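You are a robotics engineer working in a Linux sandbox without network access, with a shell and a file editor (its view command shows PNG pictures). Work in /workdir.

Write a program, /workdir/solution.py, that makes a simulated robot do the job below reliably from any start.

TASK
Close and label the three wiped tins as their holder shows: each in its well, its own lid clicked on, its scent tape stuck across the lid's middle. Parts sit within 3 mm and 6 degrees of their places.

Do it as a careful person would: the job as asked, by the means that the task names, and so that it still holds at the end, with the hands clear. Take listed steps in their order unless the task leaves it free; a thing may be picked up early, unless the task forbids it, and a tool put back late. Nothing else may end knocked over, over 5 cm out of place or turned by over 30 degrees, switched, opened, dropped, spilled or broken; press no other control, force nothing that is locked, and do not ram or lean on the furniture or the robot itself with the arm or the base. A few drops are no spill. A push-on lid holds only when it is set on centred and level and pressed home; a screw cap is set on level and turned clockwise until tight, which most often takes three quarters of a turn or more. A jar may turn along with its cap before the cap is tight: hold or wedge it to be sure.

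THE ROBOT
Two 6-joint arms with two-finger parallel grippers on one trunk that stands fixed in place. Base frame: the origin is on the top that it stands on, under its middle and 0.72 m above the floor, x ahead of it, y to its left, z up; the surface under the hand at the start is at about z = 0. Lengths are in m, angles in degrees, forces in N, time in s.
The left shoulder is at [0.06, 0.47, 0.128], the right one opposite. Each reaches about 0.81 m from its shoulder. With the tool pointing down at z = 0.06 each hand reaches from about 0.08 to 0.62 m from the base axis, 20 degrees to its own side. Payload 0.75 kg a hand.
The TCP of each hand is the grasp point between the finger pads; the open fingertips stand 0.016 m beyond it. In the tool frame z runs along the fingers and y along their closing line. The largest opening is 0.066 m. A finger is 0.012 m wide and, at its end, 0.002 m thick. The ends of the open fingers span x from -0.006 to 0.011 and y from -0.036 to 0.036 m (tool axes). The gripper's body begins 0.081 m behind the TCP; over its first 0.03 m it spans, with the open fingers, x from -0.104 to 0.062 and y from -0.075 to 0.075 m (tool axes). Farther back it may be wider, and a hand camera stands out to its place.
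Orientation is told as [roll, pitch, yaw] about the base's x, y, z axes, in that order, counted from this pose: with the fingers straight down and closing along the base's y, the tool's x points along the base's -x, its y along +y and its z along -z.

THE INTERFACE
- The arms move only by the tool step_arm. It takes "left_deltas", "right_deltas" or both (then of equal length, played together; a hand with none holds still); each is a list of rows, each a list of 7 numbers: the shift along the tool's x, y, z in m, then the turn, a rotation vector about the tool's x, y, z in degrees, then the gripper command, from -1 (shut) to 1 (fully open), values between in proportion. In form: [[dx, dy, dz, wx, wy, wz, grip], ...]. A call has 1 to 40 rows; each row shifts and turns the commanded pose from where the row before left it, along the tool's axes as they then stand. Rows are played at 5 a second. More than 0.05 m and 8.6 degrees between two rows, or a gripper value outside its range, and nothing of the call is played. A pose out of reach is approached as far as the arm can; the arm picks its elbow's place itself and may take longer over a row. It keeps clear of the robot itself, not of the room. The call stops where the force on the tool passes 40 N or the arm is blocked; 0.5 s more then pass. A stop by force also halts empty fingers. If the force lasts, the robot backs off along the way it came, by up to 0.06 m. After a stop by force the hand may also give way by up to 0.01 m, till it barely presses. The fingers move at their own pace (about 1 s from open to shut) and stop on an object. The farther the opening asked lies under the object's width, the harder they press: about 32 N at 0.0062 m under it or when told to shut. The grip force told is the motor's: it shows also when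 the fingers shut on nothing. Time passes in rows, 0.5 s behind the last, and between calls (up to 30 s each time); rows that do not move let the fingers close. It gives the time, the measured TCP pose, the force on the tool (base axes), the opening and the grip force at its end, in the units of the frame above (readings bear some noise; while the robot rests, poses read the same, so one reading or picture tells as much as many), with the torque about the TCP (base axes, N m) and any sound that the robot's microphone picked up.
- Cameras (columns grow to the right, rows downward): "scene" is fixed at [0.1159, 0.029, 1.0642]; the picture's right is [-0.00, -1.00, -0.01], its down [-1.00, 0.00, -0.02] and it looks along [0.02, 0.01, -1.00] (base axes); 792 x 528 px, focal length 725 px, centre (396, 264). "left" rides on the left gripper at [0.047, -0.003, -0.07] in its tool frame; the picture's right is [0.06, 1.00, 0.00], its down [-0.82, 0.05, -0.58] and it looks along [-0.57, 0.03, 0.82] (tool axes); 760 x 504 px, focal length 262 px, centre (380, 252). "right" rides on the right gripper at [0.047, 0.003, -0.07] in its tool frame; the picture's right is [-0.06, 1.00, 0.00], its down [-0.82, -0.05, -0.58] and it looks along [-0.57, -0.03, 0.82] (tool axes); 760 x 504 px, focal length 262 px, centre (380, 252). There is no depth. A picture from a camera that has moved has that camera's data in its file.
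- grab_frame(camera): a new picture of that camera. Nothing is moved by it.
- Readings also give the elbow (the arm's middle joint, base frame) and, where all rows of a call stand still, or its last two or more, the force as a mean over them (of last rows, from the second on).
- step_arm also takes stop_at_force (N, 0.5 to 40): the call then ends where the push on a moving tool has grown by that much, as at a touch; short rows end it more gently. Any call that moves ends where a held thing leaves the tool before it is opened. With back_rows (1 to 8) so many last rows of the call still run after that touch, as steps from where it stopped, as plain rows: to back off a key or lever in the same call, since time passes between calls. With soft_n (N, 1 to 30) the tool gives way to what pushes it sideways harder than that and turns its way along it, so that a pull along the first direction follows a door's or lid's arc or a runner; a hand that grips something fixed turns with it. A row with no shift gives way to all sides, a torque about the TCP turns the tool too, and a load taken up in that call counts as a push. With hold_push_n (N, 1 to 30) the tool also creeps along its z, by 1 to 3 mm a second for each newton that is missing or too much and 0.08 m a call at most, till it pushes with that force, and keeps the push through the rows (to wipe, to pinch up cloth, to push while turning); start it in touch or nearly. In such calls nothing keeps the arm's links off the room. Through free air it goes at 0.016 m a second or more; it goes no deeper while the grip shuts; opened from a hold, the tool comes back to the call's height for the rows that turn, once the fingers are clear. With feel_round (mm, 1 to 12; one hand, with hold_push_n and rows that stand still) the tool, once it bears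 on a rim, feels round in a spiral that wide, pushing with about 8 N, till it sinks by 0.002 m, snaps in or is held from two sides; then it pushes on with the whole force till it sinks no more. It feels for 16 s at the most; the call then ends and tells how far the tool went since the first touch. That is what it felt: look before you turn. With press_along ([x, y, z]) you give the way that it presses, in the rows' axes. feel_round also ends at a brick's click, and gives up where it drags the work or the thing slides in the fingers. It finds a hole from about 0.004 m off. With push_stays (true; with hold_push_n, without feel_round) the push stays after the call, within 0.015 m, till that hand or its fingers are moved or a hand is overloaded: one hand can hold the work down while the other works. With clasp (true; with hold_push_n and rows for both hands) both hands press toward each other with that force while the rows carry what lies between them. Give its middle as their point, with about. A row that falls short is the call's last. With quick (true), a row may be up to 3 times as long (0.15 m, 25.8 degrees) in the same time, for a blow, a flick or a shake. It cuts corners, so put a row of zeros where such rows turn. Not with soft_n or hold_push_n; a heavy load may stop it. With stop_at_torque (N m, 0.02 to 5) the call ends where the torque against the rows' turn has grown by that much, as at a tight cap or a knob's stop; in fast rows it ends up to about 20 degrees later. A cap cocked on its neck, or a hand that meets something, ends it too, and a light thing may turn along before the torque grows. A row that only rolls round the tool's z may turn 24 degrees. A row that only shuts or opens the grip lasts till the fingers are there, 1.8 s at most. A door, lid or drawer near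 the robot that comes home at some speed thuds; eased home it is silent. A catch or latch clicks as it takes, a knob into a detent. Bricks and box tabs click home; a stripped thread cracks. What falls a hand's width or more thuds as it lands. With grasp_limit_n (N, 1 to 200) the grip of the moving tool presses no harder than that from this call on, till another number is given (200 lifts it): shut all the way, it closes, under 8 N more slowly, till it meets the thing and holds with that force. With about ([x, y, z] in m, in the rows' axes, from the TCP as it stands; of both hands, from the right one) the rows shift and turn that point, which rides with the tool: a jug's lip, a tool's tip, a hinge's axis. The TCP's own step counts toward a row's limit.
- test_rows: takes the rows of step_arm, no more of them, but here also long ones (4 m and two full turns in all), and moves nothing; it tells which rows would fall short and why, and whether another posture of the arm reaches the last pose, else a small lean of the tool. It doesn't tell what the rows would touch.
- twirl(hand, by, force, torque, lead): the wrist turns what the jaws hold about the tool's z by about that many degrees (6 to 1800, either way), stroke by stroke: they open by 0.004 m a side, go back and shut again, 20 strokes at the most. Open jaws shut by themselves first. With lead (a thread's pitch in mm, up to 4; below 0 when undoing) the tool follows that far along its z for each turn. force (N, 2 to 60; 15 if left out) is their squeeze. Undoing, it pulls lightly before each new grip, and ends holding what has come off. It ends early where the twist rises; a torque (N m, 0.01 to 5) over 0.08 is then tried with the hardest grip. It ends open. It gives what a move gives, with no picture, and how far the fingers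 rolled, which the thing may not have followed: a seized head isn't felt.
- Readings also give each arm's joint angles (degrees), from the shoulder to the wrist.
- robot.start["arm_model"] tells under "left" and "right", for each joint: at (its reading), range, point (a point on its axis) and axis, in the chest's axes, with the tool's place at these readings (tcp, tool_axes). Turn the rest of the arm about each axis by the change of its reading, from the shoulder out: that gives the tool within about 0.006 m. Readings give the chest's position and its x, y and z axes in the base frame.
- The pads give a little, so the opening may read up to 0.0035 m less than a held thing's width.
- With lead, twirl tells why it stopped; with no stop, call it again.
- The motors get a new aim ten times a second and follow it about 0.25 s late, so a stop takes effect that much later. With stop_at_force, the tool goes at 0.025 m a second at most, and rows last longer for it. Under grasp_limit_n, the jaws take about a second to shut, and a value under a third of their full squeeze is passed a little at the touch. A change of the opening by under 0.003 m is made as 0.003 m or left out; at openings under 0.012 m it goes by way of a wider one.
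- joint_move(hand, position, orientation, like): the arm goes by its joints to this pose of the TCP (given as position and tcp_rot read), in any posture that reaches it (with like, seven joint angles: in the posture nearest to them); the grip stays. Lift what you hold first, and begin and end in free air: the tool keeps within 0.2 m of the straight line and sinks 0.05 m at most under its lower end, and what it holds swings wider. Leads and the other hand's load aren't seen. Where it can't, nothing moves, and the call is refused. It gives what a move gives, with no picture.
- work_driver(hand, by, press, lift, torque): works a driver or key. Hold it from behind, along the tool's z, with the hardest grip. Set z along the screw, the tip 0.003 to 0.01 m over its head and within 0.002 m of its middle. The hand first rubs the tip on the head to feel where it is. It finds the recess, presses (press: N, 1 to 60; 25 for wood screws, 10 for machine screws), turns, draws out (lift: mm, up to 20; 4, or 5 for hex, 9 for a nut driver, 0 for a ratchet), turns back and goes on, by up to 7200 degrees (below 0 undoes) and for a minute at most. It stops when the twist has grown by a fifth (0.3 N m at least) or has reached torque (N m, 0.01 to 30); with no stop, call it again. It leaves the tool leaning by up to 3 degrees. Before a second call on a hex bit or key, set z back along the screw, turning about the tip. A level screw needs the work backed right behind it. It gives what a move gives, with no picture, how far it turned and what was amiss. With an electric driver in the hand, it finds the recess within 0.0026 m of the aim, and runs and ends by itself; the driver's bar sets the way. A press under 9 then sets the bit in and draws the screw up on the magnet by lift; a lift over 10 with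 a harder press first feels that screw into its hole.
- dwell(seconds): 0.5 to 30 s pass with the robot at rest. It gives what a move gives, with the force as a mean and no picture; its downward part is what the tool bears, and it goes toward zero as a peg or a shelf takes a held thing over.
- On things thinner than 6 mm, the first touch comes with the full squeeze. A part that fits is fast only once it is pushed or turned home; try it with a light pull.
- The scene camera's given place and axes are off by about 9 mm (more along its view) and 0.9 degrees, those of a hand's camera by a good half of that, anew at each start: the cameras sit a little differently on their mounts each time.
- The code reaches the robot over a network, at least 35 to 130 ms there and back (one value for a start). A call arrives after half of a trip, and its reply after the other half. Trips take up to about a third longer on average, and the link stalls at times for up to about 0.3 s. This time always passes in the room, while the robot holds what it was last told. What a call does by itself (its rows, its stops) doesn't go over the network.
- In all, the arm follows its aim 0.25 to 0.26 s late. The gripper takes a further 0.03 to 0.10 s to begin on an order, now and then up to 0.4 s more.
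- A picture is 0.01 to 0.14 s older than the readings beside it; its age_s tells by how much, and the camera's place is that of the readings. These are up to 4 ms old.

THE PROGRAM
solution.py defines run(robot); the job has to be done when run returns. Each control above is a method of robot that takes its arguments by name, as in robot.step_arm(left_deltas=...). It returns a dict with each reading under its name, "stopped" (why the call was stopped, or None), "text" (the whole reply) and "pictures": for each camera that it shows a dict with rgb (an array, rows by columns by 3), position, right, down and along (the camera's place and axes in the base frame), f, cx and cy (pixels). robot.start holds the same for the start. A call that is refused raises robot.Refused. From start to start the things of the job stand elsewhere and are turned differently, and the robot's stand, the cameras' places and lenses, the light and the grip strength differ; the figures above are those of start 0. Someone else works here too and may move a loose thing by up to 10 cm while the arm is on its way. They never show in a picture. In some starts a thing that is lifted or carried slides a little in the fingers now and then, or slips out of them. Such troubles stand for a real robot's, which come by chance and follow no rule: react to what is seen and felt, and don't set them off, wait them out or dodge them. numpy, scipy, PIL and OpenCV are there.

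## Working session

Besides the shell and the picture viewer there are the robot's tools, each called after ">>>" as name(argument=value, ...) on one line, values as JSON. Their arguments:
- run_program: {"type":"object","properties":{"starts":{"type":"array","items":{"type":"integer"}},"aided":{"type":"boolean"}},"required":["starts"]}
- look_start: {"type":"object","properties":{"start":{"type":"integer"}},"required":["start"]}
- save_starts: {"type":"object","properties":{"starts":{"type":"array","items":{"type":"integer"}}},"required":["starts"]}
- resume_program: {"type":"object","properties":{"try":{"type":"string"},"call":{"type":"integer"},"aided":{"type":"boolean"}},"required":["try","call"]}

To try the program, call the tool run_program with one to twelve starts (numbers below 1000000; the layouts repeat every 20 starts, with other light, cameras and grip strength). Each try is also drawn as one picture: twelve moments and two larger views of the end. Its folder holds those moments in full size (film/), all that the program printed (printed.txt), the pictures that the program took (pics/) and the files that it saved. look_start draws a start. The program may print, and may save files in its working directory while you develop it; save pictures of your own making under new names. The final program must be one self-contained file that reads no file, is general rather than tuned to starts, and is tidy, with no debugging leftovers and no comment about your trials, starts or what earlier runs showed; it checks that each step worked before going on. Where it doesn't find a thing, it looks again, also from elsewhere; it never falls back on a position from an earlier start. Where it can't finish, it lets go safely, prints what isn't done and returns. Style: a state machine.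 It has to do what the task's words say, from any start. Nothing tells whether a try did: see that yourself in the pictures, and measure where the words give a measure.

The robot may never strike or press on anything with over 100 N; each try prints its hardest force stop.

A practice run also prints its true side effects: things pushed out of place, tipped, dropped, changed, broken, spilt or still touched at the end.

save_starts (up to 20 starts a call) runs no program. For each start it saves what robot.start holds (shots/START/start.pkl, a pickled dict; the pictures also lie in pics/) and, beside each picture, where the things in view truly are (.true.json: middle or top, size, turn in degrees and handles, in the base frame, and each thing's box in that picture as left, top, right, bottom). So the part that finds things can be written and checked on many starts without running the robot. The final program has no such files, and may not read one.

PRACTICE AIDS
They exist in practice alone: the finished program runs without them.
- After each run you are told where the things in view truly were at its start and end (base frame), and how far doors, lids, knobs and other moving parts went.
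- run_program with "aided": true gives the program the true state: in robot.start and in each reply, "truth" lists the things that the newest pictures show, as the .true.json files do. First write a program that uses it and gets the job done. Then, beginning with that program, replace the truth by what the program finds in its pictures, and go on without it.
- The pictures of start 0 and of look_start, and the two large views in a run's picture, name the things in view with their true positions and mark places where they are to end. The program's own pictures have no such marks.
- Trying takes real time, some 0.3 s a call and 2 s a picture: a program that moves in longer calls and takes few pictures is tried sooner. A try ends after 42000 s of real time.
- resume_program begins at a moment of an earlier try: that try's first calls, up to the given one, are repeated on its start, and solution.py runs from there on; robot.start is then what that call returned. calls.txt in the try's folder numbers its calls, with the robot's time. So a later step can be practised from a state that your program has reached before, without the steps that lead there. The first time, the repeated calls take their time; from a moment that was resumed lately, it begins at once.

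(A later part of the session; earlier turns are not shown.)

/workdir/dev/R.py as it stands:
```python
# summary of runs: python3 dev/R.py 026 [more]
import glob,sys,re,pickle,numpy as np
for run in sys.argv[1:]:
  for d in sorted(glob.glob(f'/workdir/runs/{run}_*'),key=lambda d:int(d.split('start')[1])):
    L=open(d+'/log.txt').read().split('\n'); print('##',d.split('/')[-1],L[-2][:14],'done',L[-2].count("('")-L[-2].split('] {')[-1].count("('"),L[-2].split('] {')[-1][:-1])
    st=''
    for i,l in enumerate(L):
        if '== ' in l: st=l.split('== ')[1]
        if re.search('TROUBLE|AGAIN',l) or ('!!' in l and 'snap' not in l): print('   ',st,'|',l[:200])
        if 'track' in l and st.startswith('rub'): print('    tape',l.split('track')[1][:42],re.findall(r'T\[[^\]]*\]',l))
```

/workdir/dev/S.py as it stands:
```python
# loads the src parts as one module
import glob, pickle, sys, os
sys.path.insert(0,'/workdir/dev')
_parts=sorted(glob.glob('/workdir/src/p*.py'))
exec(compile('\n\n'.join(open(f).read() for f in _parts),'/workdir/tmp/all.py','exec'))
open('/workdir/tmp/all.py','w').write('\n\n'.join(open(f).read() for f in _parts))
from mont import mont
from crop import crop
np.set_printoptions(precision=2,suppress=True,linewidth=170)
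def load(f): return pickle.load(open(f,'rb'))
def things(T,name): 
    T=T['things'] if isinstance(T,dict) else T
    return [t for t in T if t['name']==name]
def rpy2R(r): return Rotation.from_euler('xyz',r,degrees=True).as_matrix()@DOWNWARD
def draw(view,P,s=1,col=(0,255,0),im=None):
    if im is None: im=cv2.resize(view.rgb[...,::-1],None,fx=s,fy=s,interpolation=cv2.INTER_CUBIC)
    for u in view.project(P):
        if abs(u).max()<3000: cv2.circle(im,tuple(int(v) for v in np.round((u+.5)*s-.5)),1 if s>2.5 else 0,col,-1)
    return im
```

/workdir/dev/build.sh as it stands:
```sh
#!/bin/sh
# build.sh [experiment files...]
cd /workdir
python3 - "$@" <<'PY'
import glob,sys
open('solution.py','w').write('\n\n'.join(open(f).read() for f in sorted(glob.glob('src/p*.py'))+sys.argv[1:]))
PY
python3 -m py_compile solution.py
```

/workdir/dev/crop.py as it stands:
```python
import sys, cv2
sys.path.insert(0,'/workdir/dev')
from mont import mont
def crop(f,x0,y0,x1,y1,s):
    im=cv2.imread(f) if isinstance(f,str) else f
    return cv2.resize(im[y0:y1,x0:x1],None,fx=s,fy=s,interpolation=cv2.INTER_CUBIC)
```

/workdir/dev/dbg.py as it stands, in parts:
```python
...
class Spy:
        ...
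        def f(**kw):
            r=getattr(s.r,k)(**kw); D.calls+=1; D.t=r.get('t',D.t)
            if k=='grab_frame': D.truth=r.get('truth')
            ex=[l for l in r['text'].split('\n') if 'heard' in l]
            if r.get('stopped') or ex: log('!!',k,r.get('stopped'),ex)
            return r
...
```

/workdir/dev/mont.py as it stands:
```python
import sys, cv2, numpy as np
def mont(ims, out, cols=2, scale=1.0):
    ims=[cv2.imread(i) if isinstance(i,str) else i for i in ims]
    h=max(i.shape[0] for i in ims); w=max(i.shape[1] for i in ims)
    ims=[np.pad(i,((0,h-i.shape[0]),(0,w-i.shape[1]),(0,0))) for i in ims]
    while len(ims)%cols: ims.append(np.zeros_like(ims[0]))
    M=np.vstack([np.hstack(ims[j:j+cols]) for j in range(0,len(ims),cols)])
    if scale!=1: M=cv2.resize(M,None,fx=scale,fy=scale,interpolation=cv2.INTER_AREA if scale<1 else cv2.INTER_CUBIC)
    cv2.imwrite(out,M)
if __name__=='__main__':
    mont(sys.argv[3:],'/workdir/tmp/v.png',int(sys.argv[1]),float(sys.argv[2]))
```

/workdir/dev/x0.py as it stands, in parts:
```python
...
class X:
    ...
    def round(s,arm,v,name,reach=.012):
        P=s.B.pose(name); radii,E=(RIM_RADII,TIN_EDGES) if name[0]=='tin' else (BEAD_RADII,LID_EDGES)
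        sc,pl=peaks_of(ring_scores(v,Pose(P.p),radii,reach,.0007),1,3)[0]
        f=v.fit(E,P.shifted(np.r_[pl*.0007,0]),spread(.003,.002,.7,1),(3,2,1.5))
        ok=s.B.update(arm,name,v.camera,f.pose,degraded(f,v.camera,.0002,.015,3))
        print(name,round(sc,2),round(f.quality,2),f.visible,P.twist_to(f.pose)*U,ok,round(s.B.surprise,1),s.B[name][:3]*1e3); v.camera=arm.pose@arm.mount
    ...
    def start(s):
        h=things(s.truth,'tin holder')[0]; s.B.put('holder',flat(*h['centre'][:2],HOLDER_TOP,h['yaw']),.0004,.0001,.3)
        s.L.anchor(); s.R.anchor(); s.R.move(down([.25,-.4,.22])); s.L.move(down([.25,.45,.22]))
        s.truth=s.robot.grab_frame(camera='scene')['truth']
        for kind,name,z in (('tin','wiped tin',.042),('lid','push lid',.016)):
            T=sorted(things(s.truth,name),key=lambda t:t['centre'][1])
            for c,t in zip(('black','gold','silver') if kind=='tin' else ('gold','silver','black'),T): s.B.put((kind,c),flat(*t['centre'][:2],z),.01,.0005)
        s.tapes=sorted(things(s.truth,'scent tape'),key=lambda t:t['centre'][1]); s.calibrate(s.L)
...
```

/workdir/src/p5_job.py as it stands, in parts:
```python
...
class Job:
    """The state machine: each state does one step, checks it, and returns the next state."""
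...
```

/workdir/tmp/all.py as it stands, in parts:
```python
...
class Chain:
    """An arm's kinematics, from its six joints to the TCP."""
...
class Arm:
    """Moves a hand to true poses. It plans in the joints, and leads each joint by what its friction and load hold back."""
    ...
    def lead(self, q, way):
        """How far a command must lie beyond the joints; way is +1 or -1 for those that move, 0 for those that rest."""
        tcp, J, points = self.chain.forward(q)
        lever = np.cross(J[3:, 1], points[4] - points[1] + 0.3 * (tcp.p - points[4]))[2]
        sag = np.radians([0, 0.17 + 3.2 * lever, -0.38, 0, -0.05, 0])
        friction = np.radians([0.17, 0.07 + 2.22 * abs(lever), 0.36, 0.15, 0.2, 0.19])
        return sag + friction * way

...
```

>>> run_program(starts=[1,10,17,18], aided=true)

```text
start 1: the program ran to its end; ended at 807 s after 566 calls; force stops 0; side effects: none; picture: runs/026_start1/film.png
truly, at the start (base frame, m): tin holder middle [0.256, 0.071, 0.011], turned -82.0 degrees; wiped tin middle [0.329, 0.396, 0.023], turned -95.0 degrees; scent tape middle [0.244, -0.202, 0.07], turned 8.0 degrees; wiped tin middle [0.323, 0.32, 0.023], turned -95.0 degrees; scent tape middle [0.236, -0.107, 0.07], turned 1.0 degrees; wiped tin middle [0.335, 0.472, 0.023], turned -95.0 degrees; scent tape middle [0.24, -0.154, 0.07], turned 6.0 degrees; push lid middle [0.243, 0.326, 0.01], turned -95.0 degrees; push lid middle [0.255, 0.478, 0.01], turned -95.0 degrees; push lid middle [0.249, 0.402, 0.01], turned -95.0 degrees; tape block middle [0.267, -0.152, 0.035], turned -85.0 degrees; paper tissue middle [0.415, -0.087, 0.0], its own corners [[0.343, -0.074, 0.0], [0.397, -0.158, 0.0], [0.487, -0.101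, 0.0], [0.433, -0.017, 0.0]], 100% lying open; crumpled tissue middle [0.355, 0.224, 0.009], its own corners [[0.328, 0.26, 0.006], [0.334, 0.197, 0.0], [0.382, 0.194, 0.0], [0.376, 0.249, 0.001]], 61% lying open; scale light button middle [0.462, 0.033, 0.024], slid to -0.0 (shut 0.0, open 0.001); scale tare button middle [0.46, 0.05, 0.024], slid to -0.0 (shut 0.0, open 0.001); rag middle [0.5, -0.025, 0.009], its own corners [[0.454, 0.008, 0.005], [0.473, -0.056, 0.001], [0.539, -0.059, 0.005], [0.538, 0.007, 0.006]], 56% lying open
truly, at the end (base frame, m): tin holder middle [0.256, 0.07, 0.011], turned -83.0 degrees; wiped tin middle [0.101, 0.017, 0.022], turned -128.0 degrees; scent tape middle [0.268, 0.072, 0.05], turned 47.0 degrees; wiped tin middle [0.279, -0.008, 0.029], turned -144.0 degrees; scent tape middle [0.279, -0.009, 0.05], turned 44.0 degrees; push lid middle [0.102, 0.017, 0.007], turned -95.0 degrees; push lid middle [0.268, 0.072, 0.044], turned -105.0 degrees; push lid middle [0.279, -0.008, 0.044], turned -143.0 degrees; enamel tray middle [0.289, 0.399, 0.005], turned -95.0 degrees; fresh tissue middle [0.329, -0.4, 0.001], its own corners [[0.28, -0.345, 0.001], [0.27, -0.444, 0.0], [0.373, -0.455, 0.0], [0.382, -0.356, 0.0]], 100% lying open; spoon middle [0.34, -0.285, 0.009], turned 6.0 degrees; probe thermometer middle [0.501, 0.43, 0.009], turned 22.0 degrees; crumpled tissue middle [0.355, 0.224, 0.009], its own corners [[0.328, 0.26, 0.006], [0.334, 0.197, 0.0], [0.382, 0.194, 0.0], [0.376, 0.249, 0.001]], 61% lying open; tin lid middle [0.495, -0.4, 0.049], turned -50.0 degrees; tin lid middle [0.455, 0.346, 0.006], turned -90.0 degrees; lighter middle [0.444, 0.268, 0.006], turned -60.0 degrees
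truly, parts that move: scale light button slides from 0 (shut) to 1 (open) mm: -0 at the start, -0 to -0 on the way, -0 at the end; scale tare button slides from 0 (shut) to 1 (open) mm: -0 at the start, -0 to -0 on the way, -0 at the end; scale power button slides from 0 (shut) to 1 (open) mm: -0 at the start, -0 to -0 on the way, -0 at the end; lighter button slides from 0 (shut) to 4 (open) mm: -0 at the start, -0 to -0 on the way, -0 at the end; thermometer hold button slides from 0 (shut) to 1 (open) mm: -0 at the start, -0 to -0 on the way, -0 at the end; thermometer power button slides from 0 (shut) to 1 (open) mm: -0 at the start, -0 to -0 on the way, -0 at the end
rub: something keeps the left hand from [0.3 0.2 0.1]
lay: the well doesn't look as it should
lay: the well doesn't look as it should
lay: the well doesn't look as it should
lay: the well doesn't look as it should
Not done: the tin for well 1 isn't labelled.

start 10: the program ran to its end; ended at 696 s after 532 calls; force stops 0; side effects: none; picture: runs/026_start10/film.png
truly, at the start (base frame, m): tin holder middle [0.256, 0.076, 0.011], turned 176.0 degrees; wiped tin middle [0.335, 0.409, 0.023], turned -97.0 degrees; scent tape middle [0.24, -0.177, 0.07], turned -10.0 degrees; wiped tin middle [0.326, 0.334, 0.023], turned -97.0 degrees; scent tape middle [0.261, -0.083, 0.07], turned -17.0 degrees; wiped tin middle [0.344, 0.485, 0.023], turned -97.0 degrees; scent tape middle [0.25, -0.13, 0.07], turned -12.0 degrees; push lid middle [0.246, 0.343, 0.01], turned -97.0 degrees; push lid middle [0.265, 0.494, 0.01], turned -97.0 degrees; push lid middle [0.256, 0.419, 0.01], turned -97.0 degrees; tape block middle [0.277, -0.136, 0.035], turned -103.0 degrees; paper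 tissue middle [0.415, -0.087, 0.0], its own corners [[0.343, -0.074, 0.0], [0.397, -0.158, 0.0], [0.487, -0.101, 0.0], [0.433, -0.017, 0.0]], 100% lying open; crumpled tissue middle [0.355, 0.224, 0.009], its own corners [[0.328, 0.26, 0.006], [0.334, 0.197, 0.0], [0.382, 0.194, 0.0], [0.376, 0.249, 0.001]], 61% lying open; scale light button middle [0.462, 0.033, 0.024], slid to -0.0 (shut 0.0, open 0.001); rag middle [0.5, -0.025, 0.009], its own corners [[0.454, 0.008, 0.005], [0.473, -0.056, 0.001], [0.539, -0.059, 0.005], [0.538, 0.007, 0.006]], 56% lying open; lighter middle [0.444, 0.268, 0.006], turned -60.0 degrees
truly, at the end (base frame, m): tin holder middle [0.256, 0.074, 0.011], turned 176.0 degrees; wiped tin middle [0.334, 0.056, 0.029], turned -92.0 degrees; scent tape middle [0.333, 0.055, 0.05], turned 29.0 degrees; wiped tin middle [0.255, 0.06, 0.029], turned -148.0 degrees; scent tape middle [0.261, -0.083, 0.07], turned -16.0 degrees; wiped tin middle [0.176, 0.067, 0.029], turned -153.0 degrees; scent tape middle [0.176, 0.067, 0.05], turned 90.0 degrees; push lid middle [0.334, 0.056, 0.044], turned -107.0 degrees; push lid middle [0.255, 0.061, 0.045], turned 110.0 degrees; push lid middle [0.176, 0.067, 0.044], turned -157.0 degrees; enamel tray middle [0.295, 0.414, 0.005], turned -97.0 degrees; fresh tissue middle [0.329, -0.4, 0.001], its own corners [[0.28, -0.345, 0.001], [0.27, -0.444, 0.0], [0.373, -0.455, 0.0], [0.382, -0.356, 0.0]], 100% lying open; spoon middle [0.34, -0.285, 0.009], turned 6.0 degrees; probe thermometer middle [0.501, 0.43, 0.009], turned 22.0 degrees; tin lid middle [0.495, -0.4, 0.049], turned -50.0 degrees; crumpled tissue middle [0.355, 0.224, 0.009], its own corners [[0.328, 0.26, 0.006], [0.334, 0.197, 0.0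], [0.382, 0.194, 0.0], [0.376, 0.249, 0.001]], 61% lying open
truly, parts that move: scale light button slides from 0 (shut) to 1 (open) mm: -0 at the start, -0 to -0 on the way, -0 at the end; lighter button slides from 0 (shut) to 4 (open) mm: -0 at the start, -0 to -0 on the way, -0 at the end; scale tare button slides from 0 (shut) to 1 (open) mm: -0 at the start, -0 to -0 on the way, -0 at the end; scale power button slides from 0 (shut) to 1 (open) mm: -0 at the start, -0 to -0 on the way, -0 at the end; thermometer power button slides from 0 (shut) to 1 (open) mm: -0 at the start, -0 to -0 on the way, -0 at the end; thermometer hold button slides from 0 (shut) to 1 (open) mm: -0 at the start, -0 to -0 on the way, -0 at the end
fetch: the lid isn't where it was just seen
press: the lid doesn't sit on its tin
press: the lid doesn't sit on its tin
press: the lid doesn't sit on its tin
Not done: the tin for well 2 isn't closed.
Not done: the tin for well 2 isn't labelled.

start 17: the program ran to its end; ended at 480 s after 395 calls; force stops 0; side effects: none; picture: runs/026_start17/film.png
truly, at the start (base frame, m): tin holder middle [0.214, 0.137, 0.011], turned -92.0 degrees; wiped tin middle [0.295, 0.44, 0.023], turned -89.0 degrees; scent tape middle [0.17, -0.129, 0.07], turned -2.0 degrees; wiped tin middle [0.296, 0.364, 0.023], turned -89.0 degrees; scent tape middle [0.179, -0.033, 0.07], turned -9.0 degrees; wiped tin middle [0.293, 0.516, 0.023], turned -89.0 degrees; scent tape middle [0.174, -0.081, 0.07], turned -4.0 degrees; push lid middle [0.216, 0.363, 0.01], turned -89.0 degrees; push lid middle [0.213, 0.514, 0.01], turned -89.0 degrees; push lid middle [0.215, 0.439, 0.01], turned -89.0 degrees; tape block middle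 [0.202, -0.083, 0.035], turned -95.0 degrees; paper tissue middle [0.365, -0.037, 0.0], its own corners [[0.293, -0.023, 0.0], [0.347, -0.108, 0.0], [0.437, -0.051, 0.0], [0.383, 0.034, 0.0]], 100% lying open; scale light button middle [0.412, 0.083, 0.024], slid to -0.0 (shut 0.0, open 0.001); scale tare button middle [0.41, 0.1, 0.024], slid to -0.0 (shut 0.0, open 0.001); scale power button middle [0.407, 0.117, 0.024], slid to -0.0 (shut 0.0, open 0.001); rag middle [0.45, 0.025, 0.009], its own corners [[0.404, 0.058, 0.005], [0.423, -0.006, 0.001], [0.489, -0.009, 0.005], [0.488, 0.057, 0.006]], 56% lying open
truly, at the end (base frame, m): tin holder middle [0.215, 0.136, 0.011], turned -93.0 degrees; wiped tin middle [0.231, 0.215, 0.029], turned -93.0 degrees; scent tape middle [0.234, 0.213, 0.05], turned 75.0 degrees; wiped tin middle [0.229, 0.135, 0.029], turned -138.0 degrees; scent tape middle [0.178, -0.033, 0.07], turned -9.0 degrees; wiped tin middle [0.226, 0.055, 0.029], turned -143.0 degrees; scent tape middle [0.174, -0.081, 0.07], turned -4.0 degrees; push lid middle [0.231, 0.215, 0.044], turned -155.0 degrees; push lid middle [0.213, 0.514, 0.01], turned -89.0 degrees; push lid middle [0.215, 0.438, 0.01], turned -89.0 degrees; enamel tray middle [0.255, 0.439, 0.005], turned -89.0 degrees; fresh tissue middle [0.279, -0.35, 0.001], its own corners [[0.231, -0.295, 0.001], [0.22, -0.394, 0.0], [0.323, -0.405, 0.0], [0.332, -0.305, 0.0]], 100% lying open; crumpled tissue middle [0.305, 0.274, 0.009], its own corners [[0.278, 0.311, 0.006], [0.284, 0.247, 0.0], [0.332, 0.244, 0.0], [0.326, 0.299, 0.001]], 61% lying open; probe thermometer middle [0.451, 0.48, 0.009], turned 22.0 degrees; tin lid middle [0.445, -0.35, 0.049], turned -50.0 degrees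; tin lid middle [0.404, 0.396, 0.006], turned -90.0 degrees
truly, parts that move: scale light button slides from 0 (shut) to 1 (open) mm: -0 at the start, -0 to -0 on the way, -0 at the end; scale tare button slides from 0 (shut) to 1 (open) mm: -0 at the start, -0 to -0 on the way, -0 at the end; scale power button slides from 0 (shut) to 1 (open) mm: -0 at the start, -0 to -0 on the way, -0 at the end; lighter button slides from 0 (shut) to 4 (open) mm: -0 at the start, -0 to -0 on the way, -0 at the end; thermometer power button slides from 0 (shut) to 1 (open) mm: -0 at the start, -0 to -0 on the way, -0 at the end; thermometer hold button slides from 0 (shut) to 1 (open) mm: -0 at the start, -0 to -0 on the way, -0 at the end
press: the lid doesn't sit on its tin
fetch: something keeps the left hand from [0.2 0.5 0. ]
fetch: something keeps the left hand from [0.2 0.5 0. ]
fetch: something keeps the left hand from [0.2 0.5 0. ]
fetch: something keeps the left hand from [0.2 0.5 0. ]
fetch: something keeps the left hand from [0.2 0.5 0. ]
fetch: something keeps the left hand from [0.2 0.4 0. ]
fetch: something keeps the left hand from [0.2 0.4 0. ]
fetch: something keeps the left hand from [0.2 0.4 0. ]
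fetch: something keeps the left hand from [0.2 0.4 0. ]
fetch: something keeps the left hand from [0.2 0.4 0. ]
rub: the tape of well 1 lies 3.9 mm off the lid's middle
Not done: the tin for well 2 isn't closed.
Not done: the tin for well 2 isn't labelled.
Not done: the tin for well 3 isn't closed.
Not done: the tin for well 3 isn't labelled.

start 18: the program ran to its end; ended at 834 s after 655 calls; force stops 0; side effects: none; picture: runs/026_start18/film.png
truly, at the start (base frame, m): tin holder middle [0.265, 0.175, 0.011], turned -92.0 degrees; wiped tin middle [0.338, 0.45, 0.023], turned -90.0 degrees; scent tape middle [0.223, -0.115, 0.07], turned -3.0 degrees; wiped tin middle [0.338, 0.374, 0.023], turned -90.0 degrees; scent tape middle [0.232, -0.02, 0.07], turned -10.0 degrees; wiped tin middle [0.338, 0.526, 0.023], turned -90.0 degrees; scent tape middle [0.228, -0.067, 0.07], turned -5.0 degrees; push lid middle [0.258, 0.374, 0.01], turned -90.0 degrees; push lid middle [0.258, 0.526, 0.01], turned -90.0 degrees; push lid middle [0.258, 0.45, 0.01], turned -90.0 degrees; tape block middle [0.255, -0.07, 0.035], turned -96.0 degrees; paper tissue middle [0.415, -0.037, 0.0], its own corners [[0.343, -0.024, 0.0], [0.397, -0.108, 0.0], [0.487, -0.051, 0.0], [0.433, 0.033, 0.0]], 100% lying open; crumpled tissue middle [0.355, 0.274, 0.009], its own corners [[0.328, 0.31, 0.006], [0.334, 0.247, 0.0], [0.382, 0.244, 0.0], [0.376, 0.299, 0.001]], 61% lying open; lighter middle [0.444, 0.318, 0.006], turned -60.0 degrees; tin lid middle [0.521, 0.379, 0.031], turned -88.0 degrees; tin lid middle [0.455, 0.396, 0.006], turned -90.0 degrees
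truly, at the end (base frame, m): tin holder middle [0.266, 0.173, 0.011], turned -92.0 degrees; wiped tin middle [0.281, 0.253, 0.029], turned -94.0 degrees; scent tape middle [0.223, -0.115, 0.07], turned -3.0 degrees; wiped tin middle [0.28, 0.172, 0.029], turned -123.0 degrees; scent tape middle [0.232, -0.02, 0.07], turned -10.0 degrees; wiped tin middle [0.338, 0.526, 0.023], turned -90.0 degrees; scent tape middle [0.228, -0.067, 0.07], turned -5.0 degrees; push lid middle [0.281, 0.253, 0.044], turned -147.0 degrees; push lid middle [0.279, 0.173, 0.045], turned -162.0 degrees; push lid middle [0.258, 0.45, 0.01], turned -90.0 degrees; enamel tray middle [0.298, 0.45, 0.005], turned -90.0 degrees; fresh tissue middle [0.329, -0.35, 0.001], its own corners [[0.28, -0.295, 0.001], [0.27, -0.394, 0.0], [0.373, -0.405, 0.0], [0.382, -0.306, 0.0]], 100% lying open; crumpled tissue middle [0.355, 0.274, 0.009], its own corners [[0.328, 0.31, 0.006], [0.334, 0.247, 0.0], [0.382, 0.244, 0.0], [0.376, 0.299, 0.001]], 61% lying open; probe thermometer middle [0.501, 0.48, 0.009], turned 22.0 degrees; tin lid middle [0.455, 0.396, 0.006], turned -90.0 degrees; lighter middle [0.444, 0.318, 0.006], turned -60.0 degrees
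truly, parts that move: scale power button slides from 0 (shut) to 1 (open) mm: -0 at the start, -0 to -0 on the way, -0 at the end; scale tare button slides from 0 (shut) to 1 (open) mm: -0 at the start, -0 to -0 on the way, -0 at the end; scale light button slides from 0 (shut) to 1 (open) mm: -0 at the start, -0 to -0 on the way, -0 at the end; lighter button slides from 0 (shut) to 4 (open) mm: -0 at the start, -0 to -0 on the way, -0 at the end; thermometer power button slides from 0 (shut) to 1 (open) mm: -0 at the start, -0 to -0 on the way, -0 at the end; thermometer hold button slides from 0 (shut) to 1 (open) mm: -0 at the start, -0 to -0 on the way, -0 at the end
fetch: the tin isn't to be found
fetch: the tin isn't to be found
fetch: the tin isn't to be found
fetch: the tin isn't to be found
fetch: the tin isn't to be found
press: the lid doesn't sit on its tin
press: the lid doesn't sit on its tin
fetch: the lid isn't where it was just seen
press: the lid doesn't sit on its tin
press: the lid doesn't sit on its tin
fetch: the lid isn't where it was just seen
peel: the tapes aren't to be found
peel: the tapes aren't to be found
peel: the tapes aren't to be found
peel: the tapes aren't to be found
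peel: the tapes aren't to be found
Not done: the tin for well 1 isn't labelled.
Not done: the tin for well 2 isn't closed.
Not done: the tin for well 2 isn't labelled.
Not done: the tin for well 3 isn't in its well.
Not done: the tin for well 3 isn't closed.
Not done: the tin for well 3 isn't labelled.
```

```bash
cd /workdir; python3 dev/R.py 026
```

```text
## 026_start1 [565 807s] end done 8 ('tape', 0): 5
    rub ('tape', 0) | [306 377s] TROUBLE rub something keeps the left hand from [0.3 0.2 0.1]
    lay ('tape', 0) | [336 432s] TROUBLE lay the well doesn't look as it should
    lay ('tape', 0) | [361 486s] TROUBLE lay the well doesn't look as it should
    lay ('tape', 0) | [386 540s] TROUBLE lay the well doesn't look as it should
    lay ('tape', 0) | [411 595s] TROUBLE lay the well doesn't look as it should
    tape  [-0.5 -0.1  0.1 -0.2 -0.   2.8] q 0.84 (a ['T[268.  72.  50.]', 'T[268.  72.  44.]']
    tape  [-0.4  0.1  0.1 -0.1 -0.  -0.2] q 0.91 (a ['T[279.  -9.  50.]', 'T[279.  -8.  44.]']
## 026_start10 [532 696s] end done 7 ('lid', 1): 5
    fetch ('lid', 1) | [207 268s] TROUBLE fetch the lid isn't where it was just seen
    press ('lid', 1) | [245 316s] TROUBLE press the lid doesn't sit on its tin
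    press ('lid', 1) | [288 365s] TROUBLE press the lid doesn't sit on its tin
    cap ('lid', 1) | [329 413s] AGAIN the lid doesn't go over the tin's rim
    press ('lid', 1) | [347 434s] TROUBLE press the lid doesn't sit on its tin
    tape  [-0.7 -0.   0.2 -0.2 -0.  -0.8] q 0.75 (a ['T[333.  55.  50.]', 'T[334.  56.  44.]']
    tape  [-0.4 -0.2 -0.   0.   0.  -0.4] q 0.91 (a ['T[176.  67.  50.]', 'T[176.  67.  44.]']
## 026_start17 [395 480s] end done 5 ('lid', 0): 2, ('lid', 1): 5, ('lid', 2): 5
    press ('lid', 0) | [156 192s] TROUBLE press the lid doesn't sit on its tin
    press ('lid', 0) | [201 245s] AGAIN the lid stays cocked
    fetch ('lid', 1) | [225 271s] TROUBLE fetch something keeps the left hand from [0.2 0.5 0. ]
    fetch ('lid', 1) | [237 285s] TROUBLE fetch something keeps the left hand from [0.2 0.5 0. ]
    fetch ('lid', 1) | [249 298s] TROUBLE fetch something keeps the left hand from [0.2 0.5 0. ]
    fetch ('lid', 1) | [261 312s] TROUBLE fetch something keeps the left hand from [0.2 0.5 0. ]
    fetch ('lid', 1) | [273 326s] TROUBLE fetch something keeps the left hand from [0.2 0.5 0. ]
    fetch ('lid', 2) | [285 338s] TROUBLE fetch something keeps the left hand from [0.2 0.4 0. ]
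    fetch ('lid', 2) | [297 350s] TROUBLE fetch something keeps the left hand from [0.2 0.4 0. ]
    fetch ('lid', 2) | [309 362s] TROUBLE fetch something keeps the left hand from [0.2 0.4 0. ]
    fetch ('lid', 2) | [321 374s] TROUBLE fetch something keeps the left hand from [0.2 0.4 0. ]
    fetch ('lid', 2) | [333 385s] TROUBLE fetch something keeps the left hand from [0.2 0.4 0. ]
    tape  [-1.7 -3.5  0.1 -0.1 -0.   0.5] q 0.94 (a ['T[234. 213.  50.]', 'T[231. 215.  44.]']
## 026_start18 [655 834s] end done 3 ('tin', 2): 5, ('lid', 0): 1, ('lid', 1): 5, ('tape', 0): 5
    fetch ('tin', 2) | [116 150s] TROUBLE fetch the tin isn't to be found
    fetch ('tin', 2) | [145 188s] TROUBLE fetch the tin isn't to be found
    fetch ('tin', 2) | [174 227s] TROUBLE fetch the tin isn't to be found
    fetch ('tin', 2) | [203 265s] TROUBLE fetch the tin isn't to be found
    fetch ('tin', 2) | [232 304s] TROUBLE fetch the tin isn't to be found
    press ('lid', 0) | [273 357s] TROUBLE press the lid doesn't sit on its tin
    press ('lid', 1) | [377 477s] TROUBLE press the lid doesn't sit on its tin
    fetch ('lid', 1) | [414 517s] TROUBLE fetch the lid isn't where it was just seen
    press ('lid', 1) | [470 585s] TROUBLE press the lid doesn't sit on its tin
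    press ('lid', 1) | [520 641s] TROUBLE press the lid doesn't sit on its tin
    fetch ('lid', 1) | [562 692s] TROUBLE fetch the lid isn't where it was just seen
    peel ('tape', 0) | [580 722s] TROUBLE peel the tapes aren't to be found
    peel ('tape', 0) | [598 751s] TROUBLE peel the tapes aren't to be found
    peel ('tape', 0) | [616 779s] TROUBLE peel the tapes aren't to be found
    peel ('tape', 0) | [634 804s] TROUBLE peel the tapes aren't to be found
    peel ('tape', 0) | [652 829s] TROUBLE peel the tapes aren't to be found
```

```bash
cd /workdir && cat > dev/m1.py <<'EOF'
from S import *
np.set_printoptions(precision=1)
d=glob.glob(f'/workdir/runs/{sys.argv[1]}')[0]; M=load(d+'/moves.pkl'); st=load('/workdir/shots/0/start.pkl')
class A: pass
U=np.array([1e3,1e3,1e3,57.3,57.3,57.3])
for c,side,fn,ln,q0,qg,q,aim,miss in M:
    if int(sys.argv[2])<=c<=int(sys.argv[3]):
        a=A(); a.chain=Chain(st['arm_model'][side],np.array(st['chest position']))
        print(c,side[0],fn,'miss',(miss*U)[:3],'want',np.round(np.degrees(qg-q0)*10).astype(int),'short',np.round(np.degrees(qg-q)*10).astype(int),'aim-q-sag',np.round(np.degrees(aim-q-Arm.lead(a,q,0))*10).astype(int),np.round(np.degrees(q)).astype(int))
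EOF
python3 dev/m1.py 026_start1 297 307; echo; python3 dev/m1.py 026_start17 214 226; grep -A12 "^\[21[0-9].*== fetch" runs/026_start17/log.txt | grep -v upd| cut -c1-200
```

```text
298 r lay miss [-2.6 -0.5 -3.3] want [ -1  -6  82   1 -74   0] short [ 2  2  2  1  1 -3] aim-q-sag [ 0 15  5 -1 -1 -1] [ 74  37  74  -6  31 -87]
300 l rub miss [-0.2  0.5 -2.1] want [ 40  73  19  46 -90 -36] short [-2  6 -3 -1  7  3] aim-q-sag [ 0 14  0  1  5  1] [ 42   2 125  39  44  -2]
301 l settle miss [ 0.2  0.7 -3.9] want [-2  8 -2  2  4 -1] short [-1  8 -2 -1  3  1] aim-q-sag [-3 15 -5  0  5  0] [ 42   2 125  39  45  -2]
302 l settle miss [-0.7  0.9 -3.9] want [-1  8 -2 -1  3  1] short [ 0  6  0 -3  1  6] aim-q-sag [-2 17 -5 -4  5  8] [ 42   2 124  40  45  -3]
303 l settle miss [-0.8  0.8 -3.8] want [ 0  6  0 -3  1  6] short [ 1  5  0 -3  0  5] aim-q-sag [ 1 17 -1 -7  5 10] [ 42   2 124  40  45  -3]
304 l settle miss [-0.7  0.5 -3.5] want [ 1  5  0 -3  0  5] short [0 5 0 0 1 0] aim-q-sag [ 2 17  0 -5  3  5] [ 42   2 124  39  45  -2]
305 l settle miss [-0.7  0.5 -3.5] want [0 5 0 0 1 0] short [ 0  5  0  0  0 -2] aim-q-sag [ 0 17  0 -3  2 -2] [ 42   2 124  39  45  -2]
306 l settle miss [-0.8  0.8 -3.5] want [ 0  5  0  0  0 -2] short [ 0  5  0 -2  1  1] aim-q-sag [ 0 16  0 -2  1 -1] [ 42   2 124  39  45  -2]

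216 l rise miss [ 0.7 -0.7  0.7] want [  0 -13 -17   0  30   0] short [ 0  0 -2 -1  0  1] aim-q-sag [ 0 -7 -6 -1  2  1] [ 57  -4 119  -2  65   0]
217 l rise miss [ 0.2 -0.4  1. ] want [  0  -9 -13   0  22   0] short [ 0  0 -2  0  2  2] aim-q-sag [ 0 -8 -6  0  4  2] [ 57  -5 117  -2  67  -1]
218 l fetch miss [-0.4 -1.9 -1.6] want [-722 -239  323   -7  -86 -459] short [ 3  3  2  3 -2  4] aim-q-sag [ 1  7  5  1 -4  2] [-15 -29 150  -3  59 -47]
220 l settle miss [ -1.2  -3.2 -12.8] want [ 18  43  35   3 -74  19] short [  9  21  17   1 -35  11] aim-q-sag [ 11  25  20   2 -37  13] [-14 -27 152  -3  55 -46]
221 l settle miss [ -1.3  -3.2 -12.6] want [  9  21  17   1 -35  11] short [  9  20  17   1 -34  11] aim-q-sag [ 14  28  24   1 -40  17] [-14 -27 152  -3  55 -46]
222 l settle miss [ -1.3  -3.2 -12.6] want [  9  20  17   1 -34  11] short [  9  20  17   1 -34  11] aim-q-sag [ 14  28  24   1 -40  17] [-14 -27 152  -3  55 -46]
223 l settle miss [ -1.3  -3.2 -12.6] want [  9  20  17   1 -34  11] short [  9  20  17   1 -34  11] aim-q-sag [ 14  28  24   1 -40  17] [-14 -27 152  -3  55 -46]
224 l settle miss [ -1.3  -3.2 -12.5] want [  9  20  17   1 -34  11] short [  9  20  16   1 -34  11] aim-q-sag [ 14  28  23   1 -39  17] [-14 -26 152  -3  55 -46]
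225 l settle miss [ -1.3  -3.2 -12.5] want [  9  20  16   1 -34  11] short [  9  20  16   1 -34  11] aim-q-sag [ 14  28  23   1 -39  17] [-14 -26 152  -3  55 -46]
[215 260s] == fetch ('lid', 1)
[219 265s] view 34 fetch
[219 265s]   round ('lid', 1) True q 0.68 0.63 90 [214.4 514.9  16.2] tilt 1.8 T[213. 514.  10.] z[0.004, 0.016] tilt0 yaw-89.0
[225 271s] TROUBLE fetch something keeps the left hand from [0.2 0.5 0. ]
[225 271s] == recover ('lid', 1)
[226 272s]   grip left 0.066 0.0655 0.0 [216.9 518.1  33.7]
[229 276s] == fetch ('lid', 1)
[231 277s] view 35 fetch
[231 277s]   round ('lid', 1) True q 0.73 0.74 90 [214.5 515.7  15.5] tilt 1.6 T[213. 514.  10.] z[0.004, 0.016] tilt0 yaw-89.0
[237 285s] TROUBLE fetch something keeps the left hand from [0.2 0.5 0. ]
[237 285s] == recover ('lid', 1)
```

```bash
cd /workdir && cat > dev/m2.py <<'EOF'
from S import *
np.set_printoptions(precision=2)
st=load('/workdir/shots/0/start.pkl')
class A: pass
for d in sorted(glob.glob(f'/workdir/runs/{sys.argv[1]}*')):
  M=load(d+'/moves.pkl')
  for S_ in ('left','right'):
    a=A(); a.chain=Chain(st['arm_model'][S_],np.array(st['chest position'])); R=[]
    for c,side,fn,ln,q0,qg,q,aim,miss in M:
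        if side!=S_ or qg is None or fn not in ('settle','rise','look_down','park','sight_well'): continue
        sag=Arm.lead(a,q,0); R.append((np.degrees(q-q0),np.degrees(aim-q-sag),np.degrees(Arm.lead(a,q,1)-sag),np.full(6,fn=='settle')))
    R=np.array(R); out=''
    for j in range(5):
        for sg in (1,-1):
            k=(R[:,0,j]*sg>.1); r=(R[k,1,j]-sg*R[k,2,j]); r=r[abs(r)<1]
            out+=' j%d%s %+.2f(%.2f)'%(j+1,'+-'[sg<0],np.median(r),1.48*np.median(abs(r-np.median(r))))
    print(d[-8:],S_[0],out)
EOF
python3 dev/m2.py 026; python3 dev/m1.py 026_start1 452 482 | grep " l "; cat > dev/e16.py <<'EOF'
RESUME='/workdir/runs/026_start17/state_0215_fetch.pkl'
def stop(s):
    print(s.left.reply['text']); return None
Job.recover=stop
EOF
dev/build.sh dev/dbg.py dev/e16.py; python3 -c "
import pickle;m=pickle.load(open('/workdir/shots/0/start.pkl','rb'))['arm_model']['left'];print(m['range'],m['point'])"
```

```text
6_start1 l  j1+ -0.09(0.17) j1- -0.05(0.17) j2+ +0.16(0.23) j2- +0.09(0.17) j3+ -0.20(0.45) j3- -0.12(0.33) j4+ -0.05(0.13) j4- +0.26(0.17) j5+ -0.02(0.41) j5- -0.05(0.29)
6_start1 r  j1+ -0.03(0.11) j1- +0.17(0.14) j2+ +0.05(0.18) j2- +0.09(0.18) j3+ +0.09(0.12) j3- +0.06(0.29) j4+ -0.30(0.26) j4- -0.10(0.26) j5+ -0.17(0.33) j5- +0.01(0.17)
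_start10 l  j1+ -0.06(0.19) j1- -0.03(0.28) j2+ -0.05(0.23) j2- -0.24(0.28) j3+ +0.25(0.27) j3- +0.12(0.39) j4+ -0.16(0.24) j4- +0.10(0.24) j5+ -0.03(0.22) j5- -0.10(0.23)
_start10 r  j1+ -0.13(0.16) j1- -0.08(0.16) j2+ +0.08(0.14) j2- -0.15(0.14) j3+ +0.03(0.22) j3- +0.02(0.21) j4+ -0.29(0.35) j4- -0.05(0.17) j5+ +0.10(0.21) j5- +0.31(0.19)
_start17 l  j1+ -0.08(0.23) j1- +0.18(0.27) j2+ +0.11(0.14) j2- -0.01(0.27) j3+ +0.11(0.20) j3- -0.10(0.22) j4+ -0.12(0.24) j4- +0.27(0.20) j5+ +0.11(0.25) j5- +0.02(0.29)
_start17 r  j1+ -0.03(0.11) j1- +0.12(0.12) j2+ -0.02(0.23) j2- -0.04(0.13) j3+ -0.06(0.45) j3- -0.07(0.40) j4+ -0.04(0.18) j4- +0.08(0.26) j5+ -0.07(0.08) j5- -0.02(0.46)
_start18 l  j1+ -0.21(0.17) j1- -0.25(0.21) j2+ +0.00(0.21) j2- -0.11(0.22) j3+ +0.01(0.17) j3- +0.04(0.19) j4+ -0.09(0.12) j4- +0.25(0.09) j5+ -0.04(0.19) j5- +0.09(0.20)
_start18 r  j1+ +0.03(0.06) j1- +0.05(0.11) j2+ +0.13(0.20) j2- -0.07(0.18) j3+ +0.06(0.26) j3- -0.14(0.32) j4+ -0.24(0.18) j4- +0.04(0.22) j5+ +0.11(0.28) j5- +0.37(0.24)
460 l rub miss [-0.6  1.2 -3. ] want [ 31  38  45  23 -82 -19] short [-2  2  5  4 -3 -5] aim-q-sag [ 0 12  8  5 -5 -7] [ 48  22  95  33  65 -15]
461 l settle miss [-0.6  0.9 -3.1] want [-2  3  6  5 -5 -7] short [-1  1  6  4 -4 -3] aim-q-sag [-3 12  9  6 -6 -5] [ 48  22  95  33  65 -15]
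462 l settle miss [-0.   1.4 -1.4] want [-1  1  6  4 -4 -3] short [-1  0  2  0  0  0] aim-q-sag [-4 12  9  4 -5 -3] [ 48  23  95  34  65 -16]
463 l settle miss [-0.4 -0.9 -1.5] want [-1  0  2  0  0  0] short [ 2  0  3  0 -6 -1] aim-q-sag [-2  1 10  0 -6 -1] [ 48  23  95  34  65 -15]
464 l settle miss [ 0.2 -0.4 -1.4] want [ 2  0  3  0 -6 -1] short [ 1  0  2  0 -5  1] aim-q-sag [ 2  0  9  0 -7 -1] [ 48  23  95  34  65 -16]
465 l settle miss [-0.   0.5 -1.3] want [ 1  0  2  0 -5  1] short [ 0  0  2  0 -2  1] aim-q-sag [ 2  0  9  0 -8  3] [ 48  23  95  34  65 -16]
466 l settle miss [-0.1  0.3 -0.1] want [ 0  0  2  0 -2  1] short [0 0 0 0 2 1] aim-q-sag [ 0  0  7  0 -4  3] [ 48  23  95  34  65 -16]
467 l rub miss [-1.   1.7 -6.3] want [  0  10   7   5 -12  -9] short [-1  6  5  3 -2 -5] aim-q-sag [-1 16  8  4 -4 -7] [ 48  23  96  34  64 -16]
471 l rub miss [-0.2  0.1 -2.1] want [-1 -7 -6 -5 18  9] short [-1  2  2  3 -3 -2] aim-q-sag [-2 -9 -1  1 -1  0] [ 48  22  95  33  66 -15]
472 l rub miss [ 0.1  0.9 -1.2] want [ 13   4   2   5 -11   7] short [-1 -1  4  1 -4 -1] aim-q-sag [ 1  9  8  2 -6  1] [ 49  23  95  34  65 -14]
473 l rub miss [-0.2 -0.  -1.5] want [-1 -1  4  1 -4 -1] short [-1  1  4  5 -4 -9] aim-q-sag [ -3 -10   0   4  -2  -7] [ 49  22  95  33  65 -13]
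474 l rub miss [ 0.4  0.4 -2.1] want [ 9  2  2  6 -8  0] short [-1  2  2  2 -3  1] aim-q-sag [ 1 12  6  3 -5  1] [ 50  22  95  34  64 -13]
475 l rub miss [-0.6  0.4 -1. ] want [-1  2  2  2 -3  1] short [-1  1  2  4  0 -5] aim-q-sag [ -3 -10  -2   3   2  -3] [ 50  23  95  33  64 -13]
476 l rub miss [ 1.1  1.3 -1.4] want [ 9  2  0  5 -4  4] short [-3  2  0  1  2 -1] aim-q-sag [-1 12  0  2  0  1] [ 51  23  95  34  63 -12]
477 l rub miss [ 0.9  0.5 -1. ] want [-3  2  0  1  2 -1] short [-2  1  0  1  0 -3] aim-q-sag [-3 -9 -4 -1  2 -1] [ 51  23  95  34  63 -12]
478 l rub miss [ 1.   2.1 -2.1] want [-45  -2   6  -3  20 -40] short [-3  1  3  1  0 -2] aim-q-sag [-5 -9  6 -1  2 -4] [ 47  22  95  33  65 -16]
479 l rub miss [ 0.8  0.1 -0.7] want [-3  1  3  1  0 -2] short [-2  1  1  4 -2 -4] aim-q-sag [-4 -9 -3  2  0 -2] [ 47  22  95  33  66 -16]
480 l rub miss [ 1.   1.3 -0.9] want [-11   1   1   2   3 -11] short [-2  0  2  1 -1 -1] aim-q-sag [-4 11  5  2  1 -3] [ 46  22  95  33  66 -17]
481 l rub miss [ 1.1 -0.1 -1. ] want [-2  0  2  1 -1 -1] short [-2  3 -1  4  0 -6] aim-q-sag [-4 -8 -4  3  2 -4] [ 46  22  95  33  66 -16]
482 l rub miss [ 1.1  1.4 -2.9] want [ 11 -23 -28  -6  38  35] short [-4  2  4  5 -3 -6] aim-q-sag [-2 -9  1  3 -1 -4] [ 48  20  92  32  70 -12]
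[[-175.0, 175.0], [-104.0, 70.0], [0.0, 0.0], [2.0, 178.0], [-175.0, 175.0], [-105.0, 126.0], [-175.0, 175.0]] [[0.06, 0.47, -0.048], [0.06, 0.47, 0.0], [0.06, 0.47, 0.0], [0.1033, 0.4356, 0.3008], [0.2598, 0.3112, 0.3067], [0.3381, 0.249, 0.3097], [0.337, 0.2496, 0.2049]]
```

>>> resume_program(try="026_start17", call=215, aided=true)

```text
start 17: the program ran to its end; ended at 271 s after 10 calls; force stops 0; side effects: none; picture: runs/027_start17/film.png
truly, at the start (base frame, m): tin holder middle [0.214, 0.137, 0.011], turned -92.0 degrees; wiped tin middle [0.295, 0.44, 0.023], turned -89.0 degrees; scent tape middle [0.17, -0.129, 0.07], turned -2.0 degrees; wiped tin middle [0.296, 0.364, 0.023], turned -89.0 degrees; scent tape middle [0.179, -0.033, 0.07], turned -9.0 degrees; wiped tin middle [0.293, 0.516, 0.023], turned -89.0 degrees; scent tape middle [0.174, -0.081, 0.07], turned -4.0 degrees; push lid middle [0.216, 0.363, 0.01], turned -89.0 degrees; push lid middle [0.213, 0.514, 0.01], turned -89.0 degrees; push lid middle [0.215, 0.439, 0.01], turned -89.0 degrees; tape block middle [0.202, -0.083, 0.035], turned -95.0 degrees; paper tissue middle [0.365, -0.037, 0.0], its own corners [[0.293, -0.023, 0.0], [0.347, -0.108, 0.0], [0.437, -0.051, 0.0], [0.383, 0.034, 0.0]], 100% lying open; scale light button middle [0.412, 0.083, 0.024], slid to -0.0 (shut 0.0, open 0.001); scale tare button middle [0.41, 0.1, 0.024], slid to -0.0 (shut 0.0, open 0.001); scale power button middle [0.407, 0.117, 0.024], slid to -0.0 (shut 0.0, open 0.001); rag middle [0.45, 0.025, 0.009], its own corners [[0.404, 0.058, 0.005], [0.423, -0.006, 0.001], [0.489, -0.009, 0.005], [0.488, 0.057, 0.006]], 56% lying open
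truly, at the end (base frame, m): tin holder middle [0.215, 0.136, 0.011], turned -93.0 degrees; wiped tin middle [0.231, 0.215, 0.029], turned -95.0 degrees; scent tape middle [0.17, -0.129, 0.07], turned -2.0 degrees; wiped tin middle [0.228, 0.135, 0.029], turned -138.0 degrees; scent tape middle [0.179, -0.033, 0.07], turned -9.0 degrees; wiped tin middle [0.226, 0.055, 0.029], turned -143.0 degrees; scent tape middle [0.174, -0.081, 0.07], turned -4.0 degrees; push lid middle [0.231, 0.215, 0.044], turned -156.0 degrees; push lid middle [0.213, 0.514, 0.01], turned -89.0 degrees; push lid middle [0.215, 0.438, 0.01], turned -89.0 degrees; enamel tray middle [0.255, 0.439, 0.005], turned -89.0 degrees; thermometer power button middle [0.381, 0.452, 0.018], slid to -0.0 (shut 0.0, open 0.001); probe thermometer middle [0.451, 0.48, 0.009], turned 22.0 degrees; tin lid middle [0.404, 0.396, 0.006], turned -90.0 degrees; fresh tissue middle [0.279, -0.35, 0.001], its own corners [[0.231, -0.295, 0.001], [0.22, -0.394, 0.0], [0.323, -0.405, 0.0], [0.332, -0.305, 0.0]], 100% lying open; black pen middle [0.452, 0.46, 0.005], turned 111.0 degrees
truly, parts that move: scale light button slides from 0 (shut) to 1 (open) mm: -0 at the start, -0 to -0 on the way, -0 at the end; scale tare button slides from 0 (shut) to 1 (open) mm: -0 at the start, -0 to -0 on the way, -0 at the end; scale power button slides from 0 (shut) to 1 (open) mm: -0 at the start, -0 to -0 on the way, -0 at the end; lighter button slides from 0 (shut) to 4 (open) mm: -0 at the start, -0 to -0 on the way, -0 at the end; thermometer power button slides from 0 (shut) to 1 (open) mm: -0 at the start, -0 to -0 on the way, -0 at the end
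fetch: something keeps the left hand from [0.2 0.5 0. ]
t: 271.1
left_position: [0.2172, 0.5193, 0.0519]
left_tcp_rot: [1.8, 1.6, -33.1]
left_contact_force: [-0.3, 1.0, 6.6]
left_mean force: [-0.53, 1.53, 7.62]
left_ft_torque: [-0.03, 0.4, -0.04]
left_width: 0.0655
left_gripper_force: 0.1
left_joint angles: [-14.5, -26.9, 0.0, 151.7, -3.0, 55.1, -46.0]
left_elbow: [-0.0201, 0.4491, 0.4227]
right_position: [0.2416, -0.4217, 0.2173]
right_tcp_rot: [0.5, 0.8, -2.7]
right_contact_force: [3.9, 1.9, -3.2]
right_mean force: [3.92, 1.78, -2.67]
right_ft_torque: [0.14, -0.32, -0.02]
right_width: 0.0659
right_gripper_force: 0.1
right_joint angles: [14.2, -32.3, 0.0, 121.6, 0.7, 91.4, 16.9]
right_elbow: [-0.0471, -0.4968, 0.4131]
left joints allow a turn about the tool's z of: [0.0, -80.0]
chest position: [-0.0001, 0.0001, 0.128]
chest axes: [[1.0, 0.0, 0.0], [0.0, 1.0, 0.0], [0.0, 0.0, 1.0]]
```

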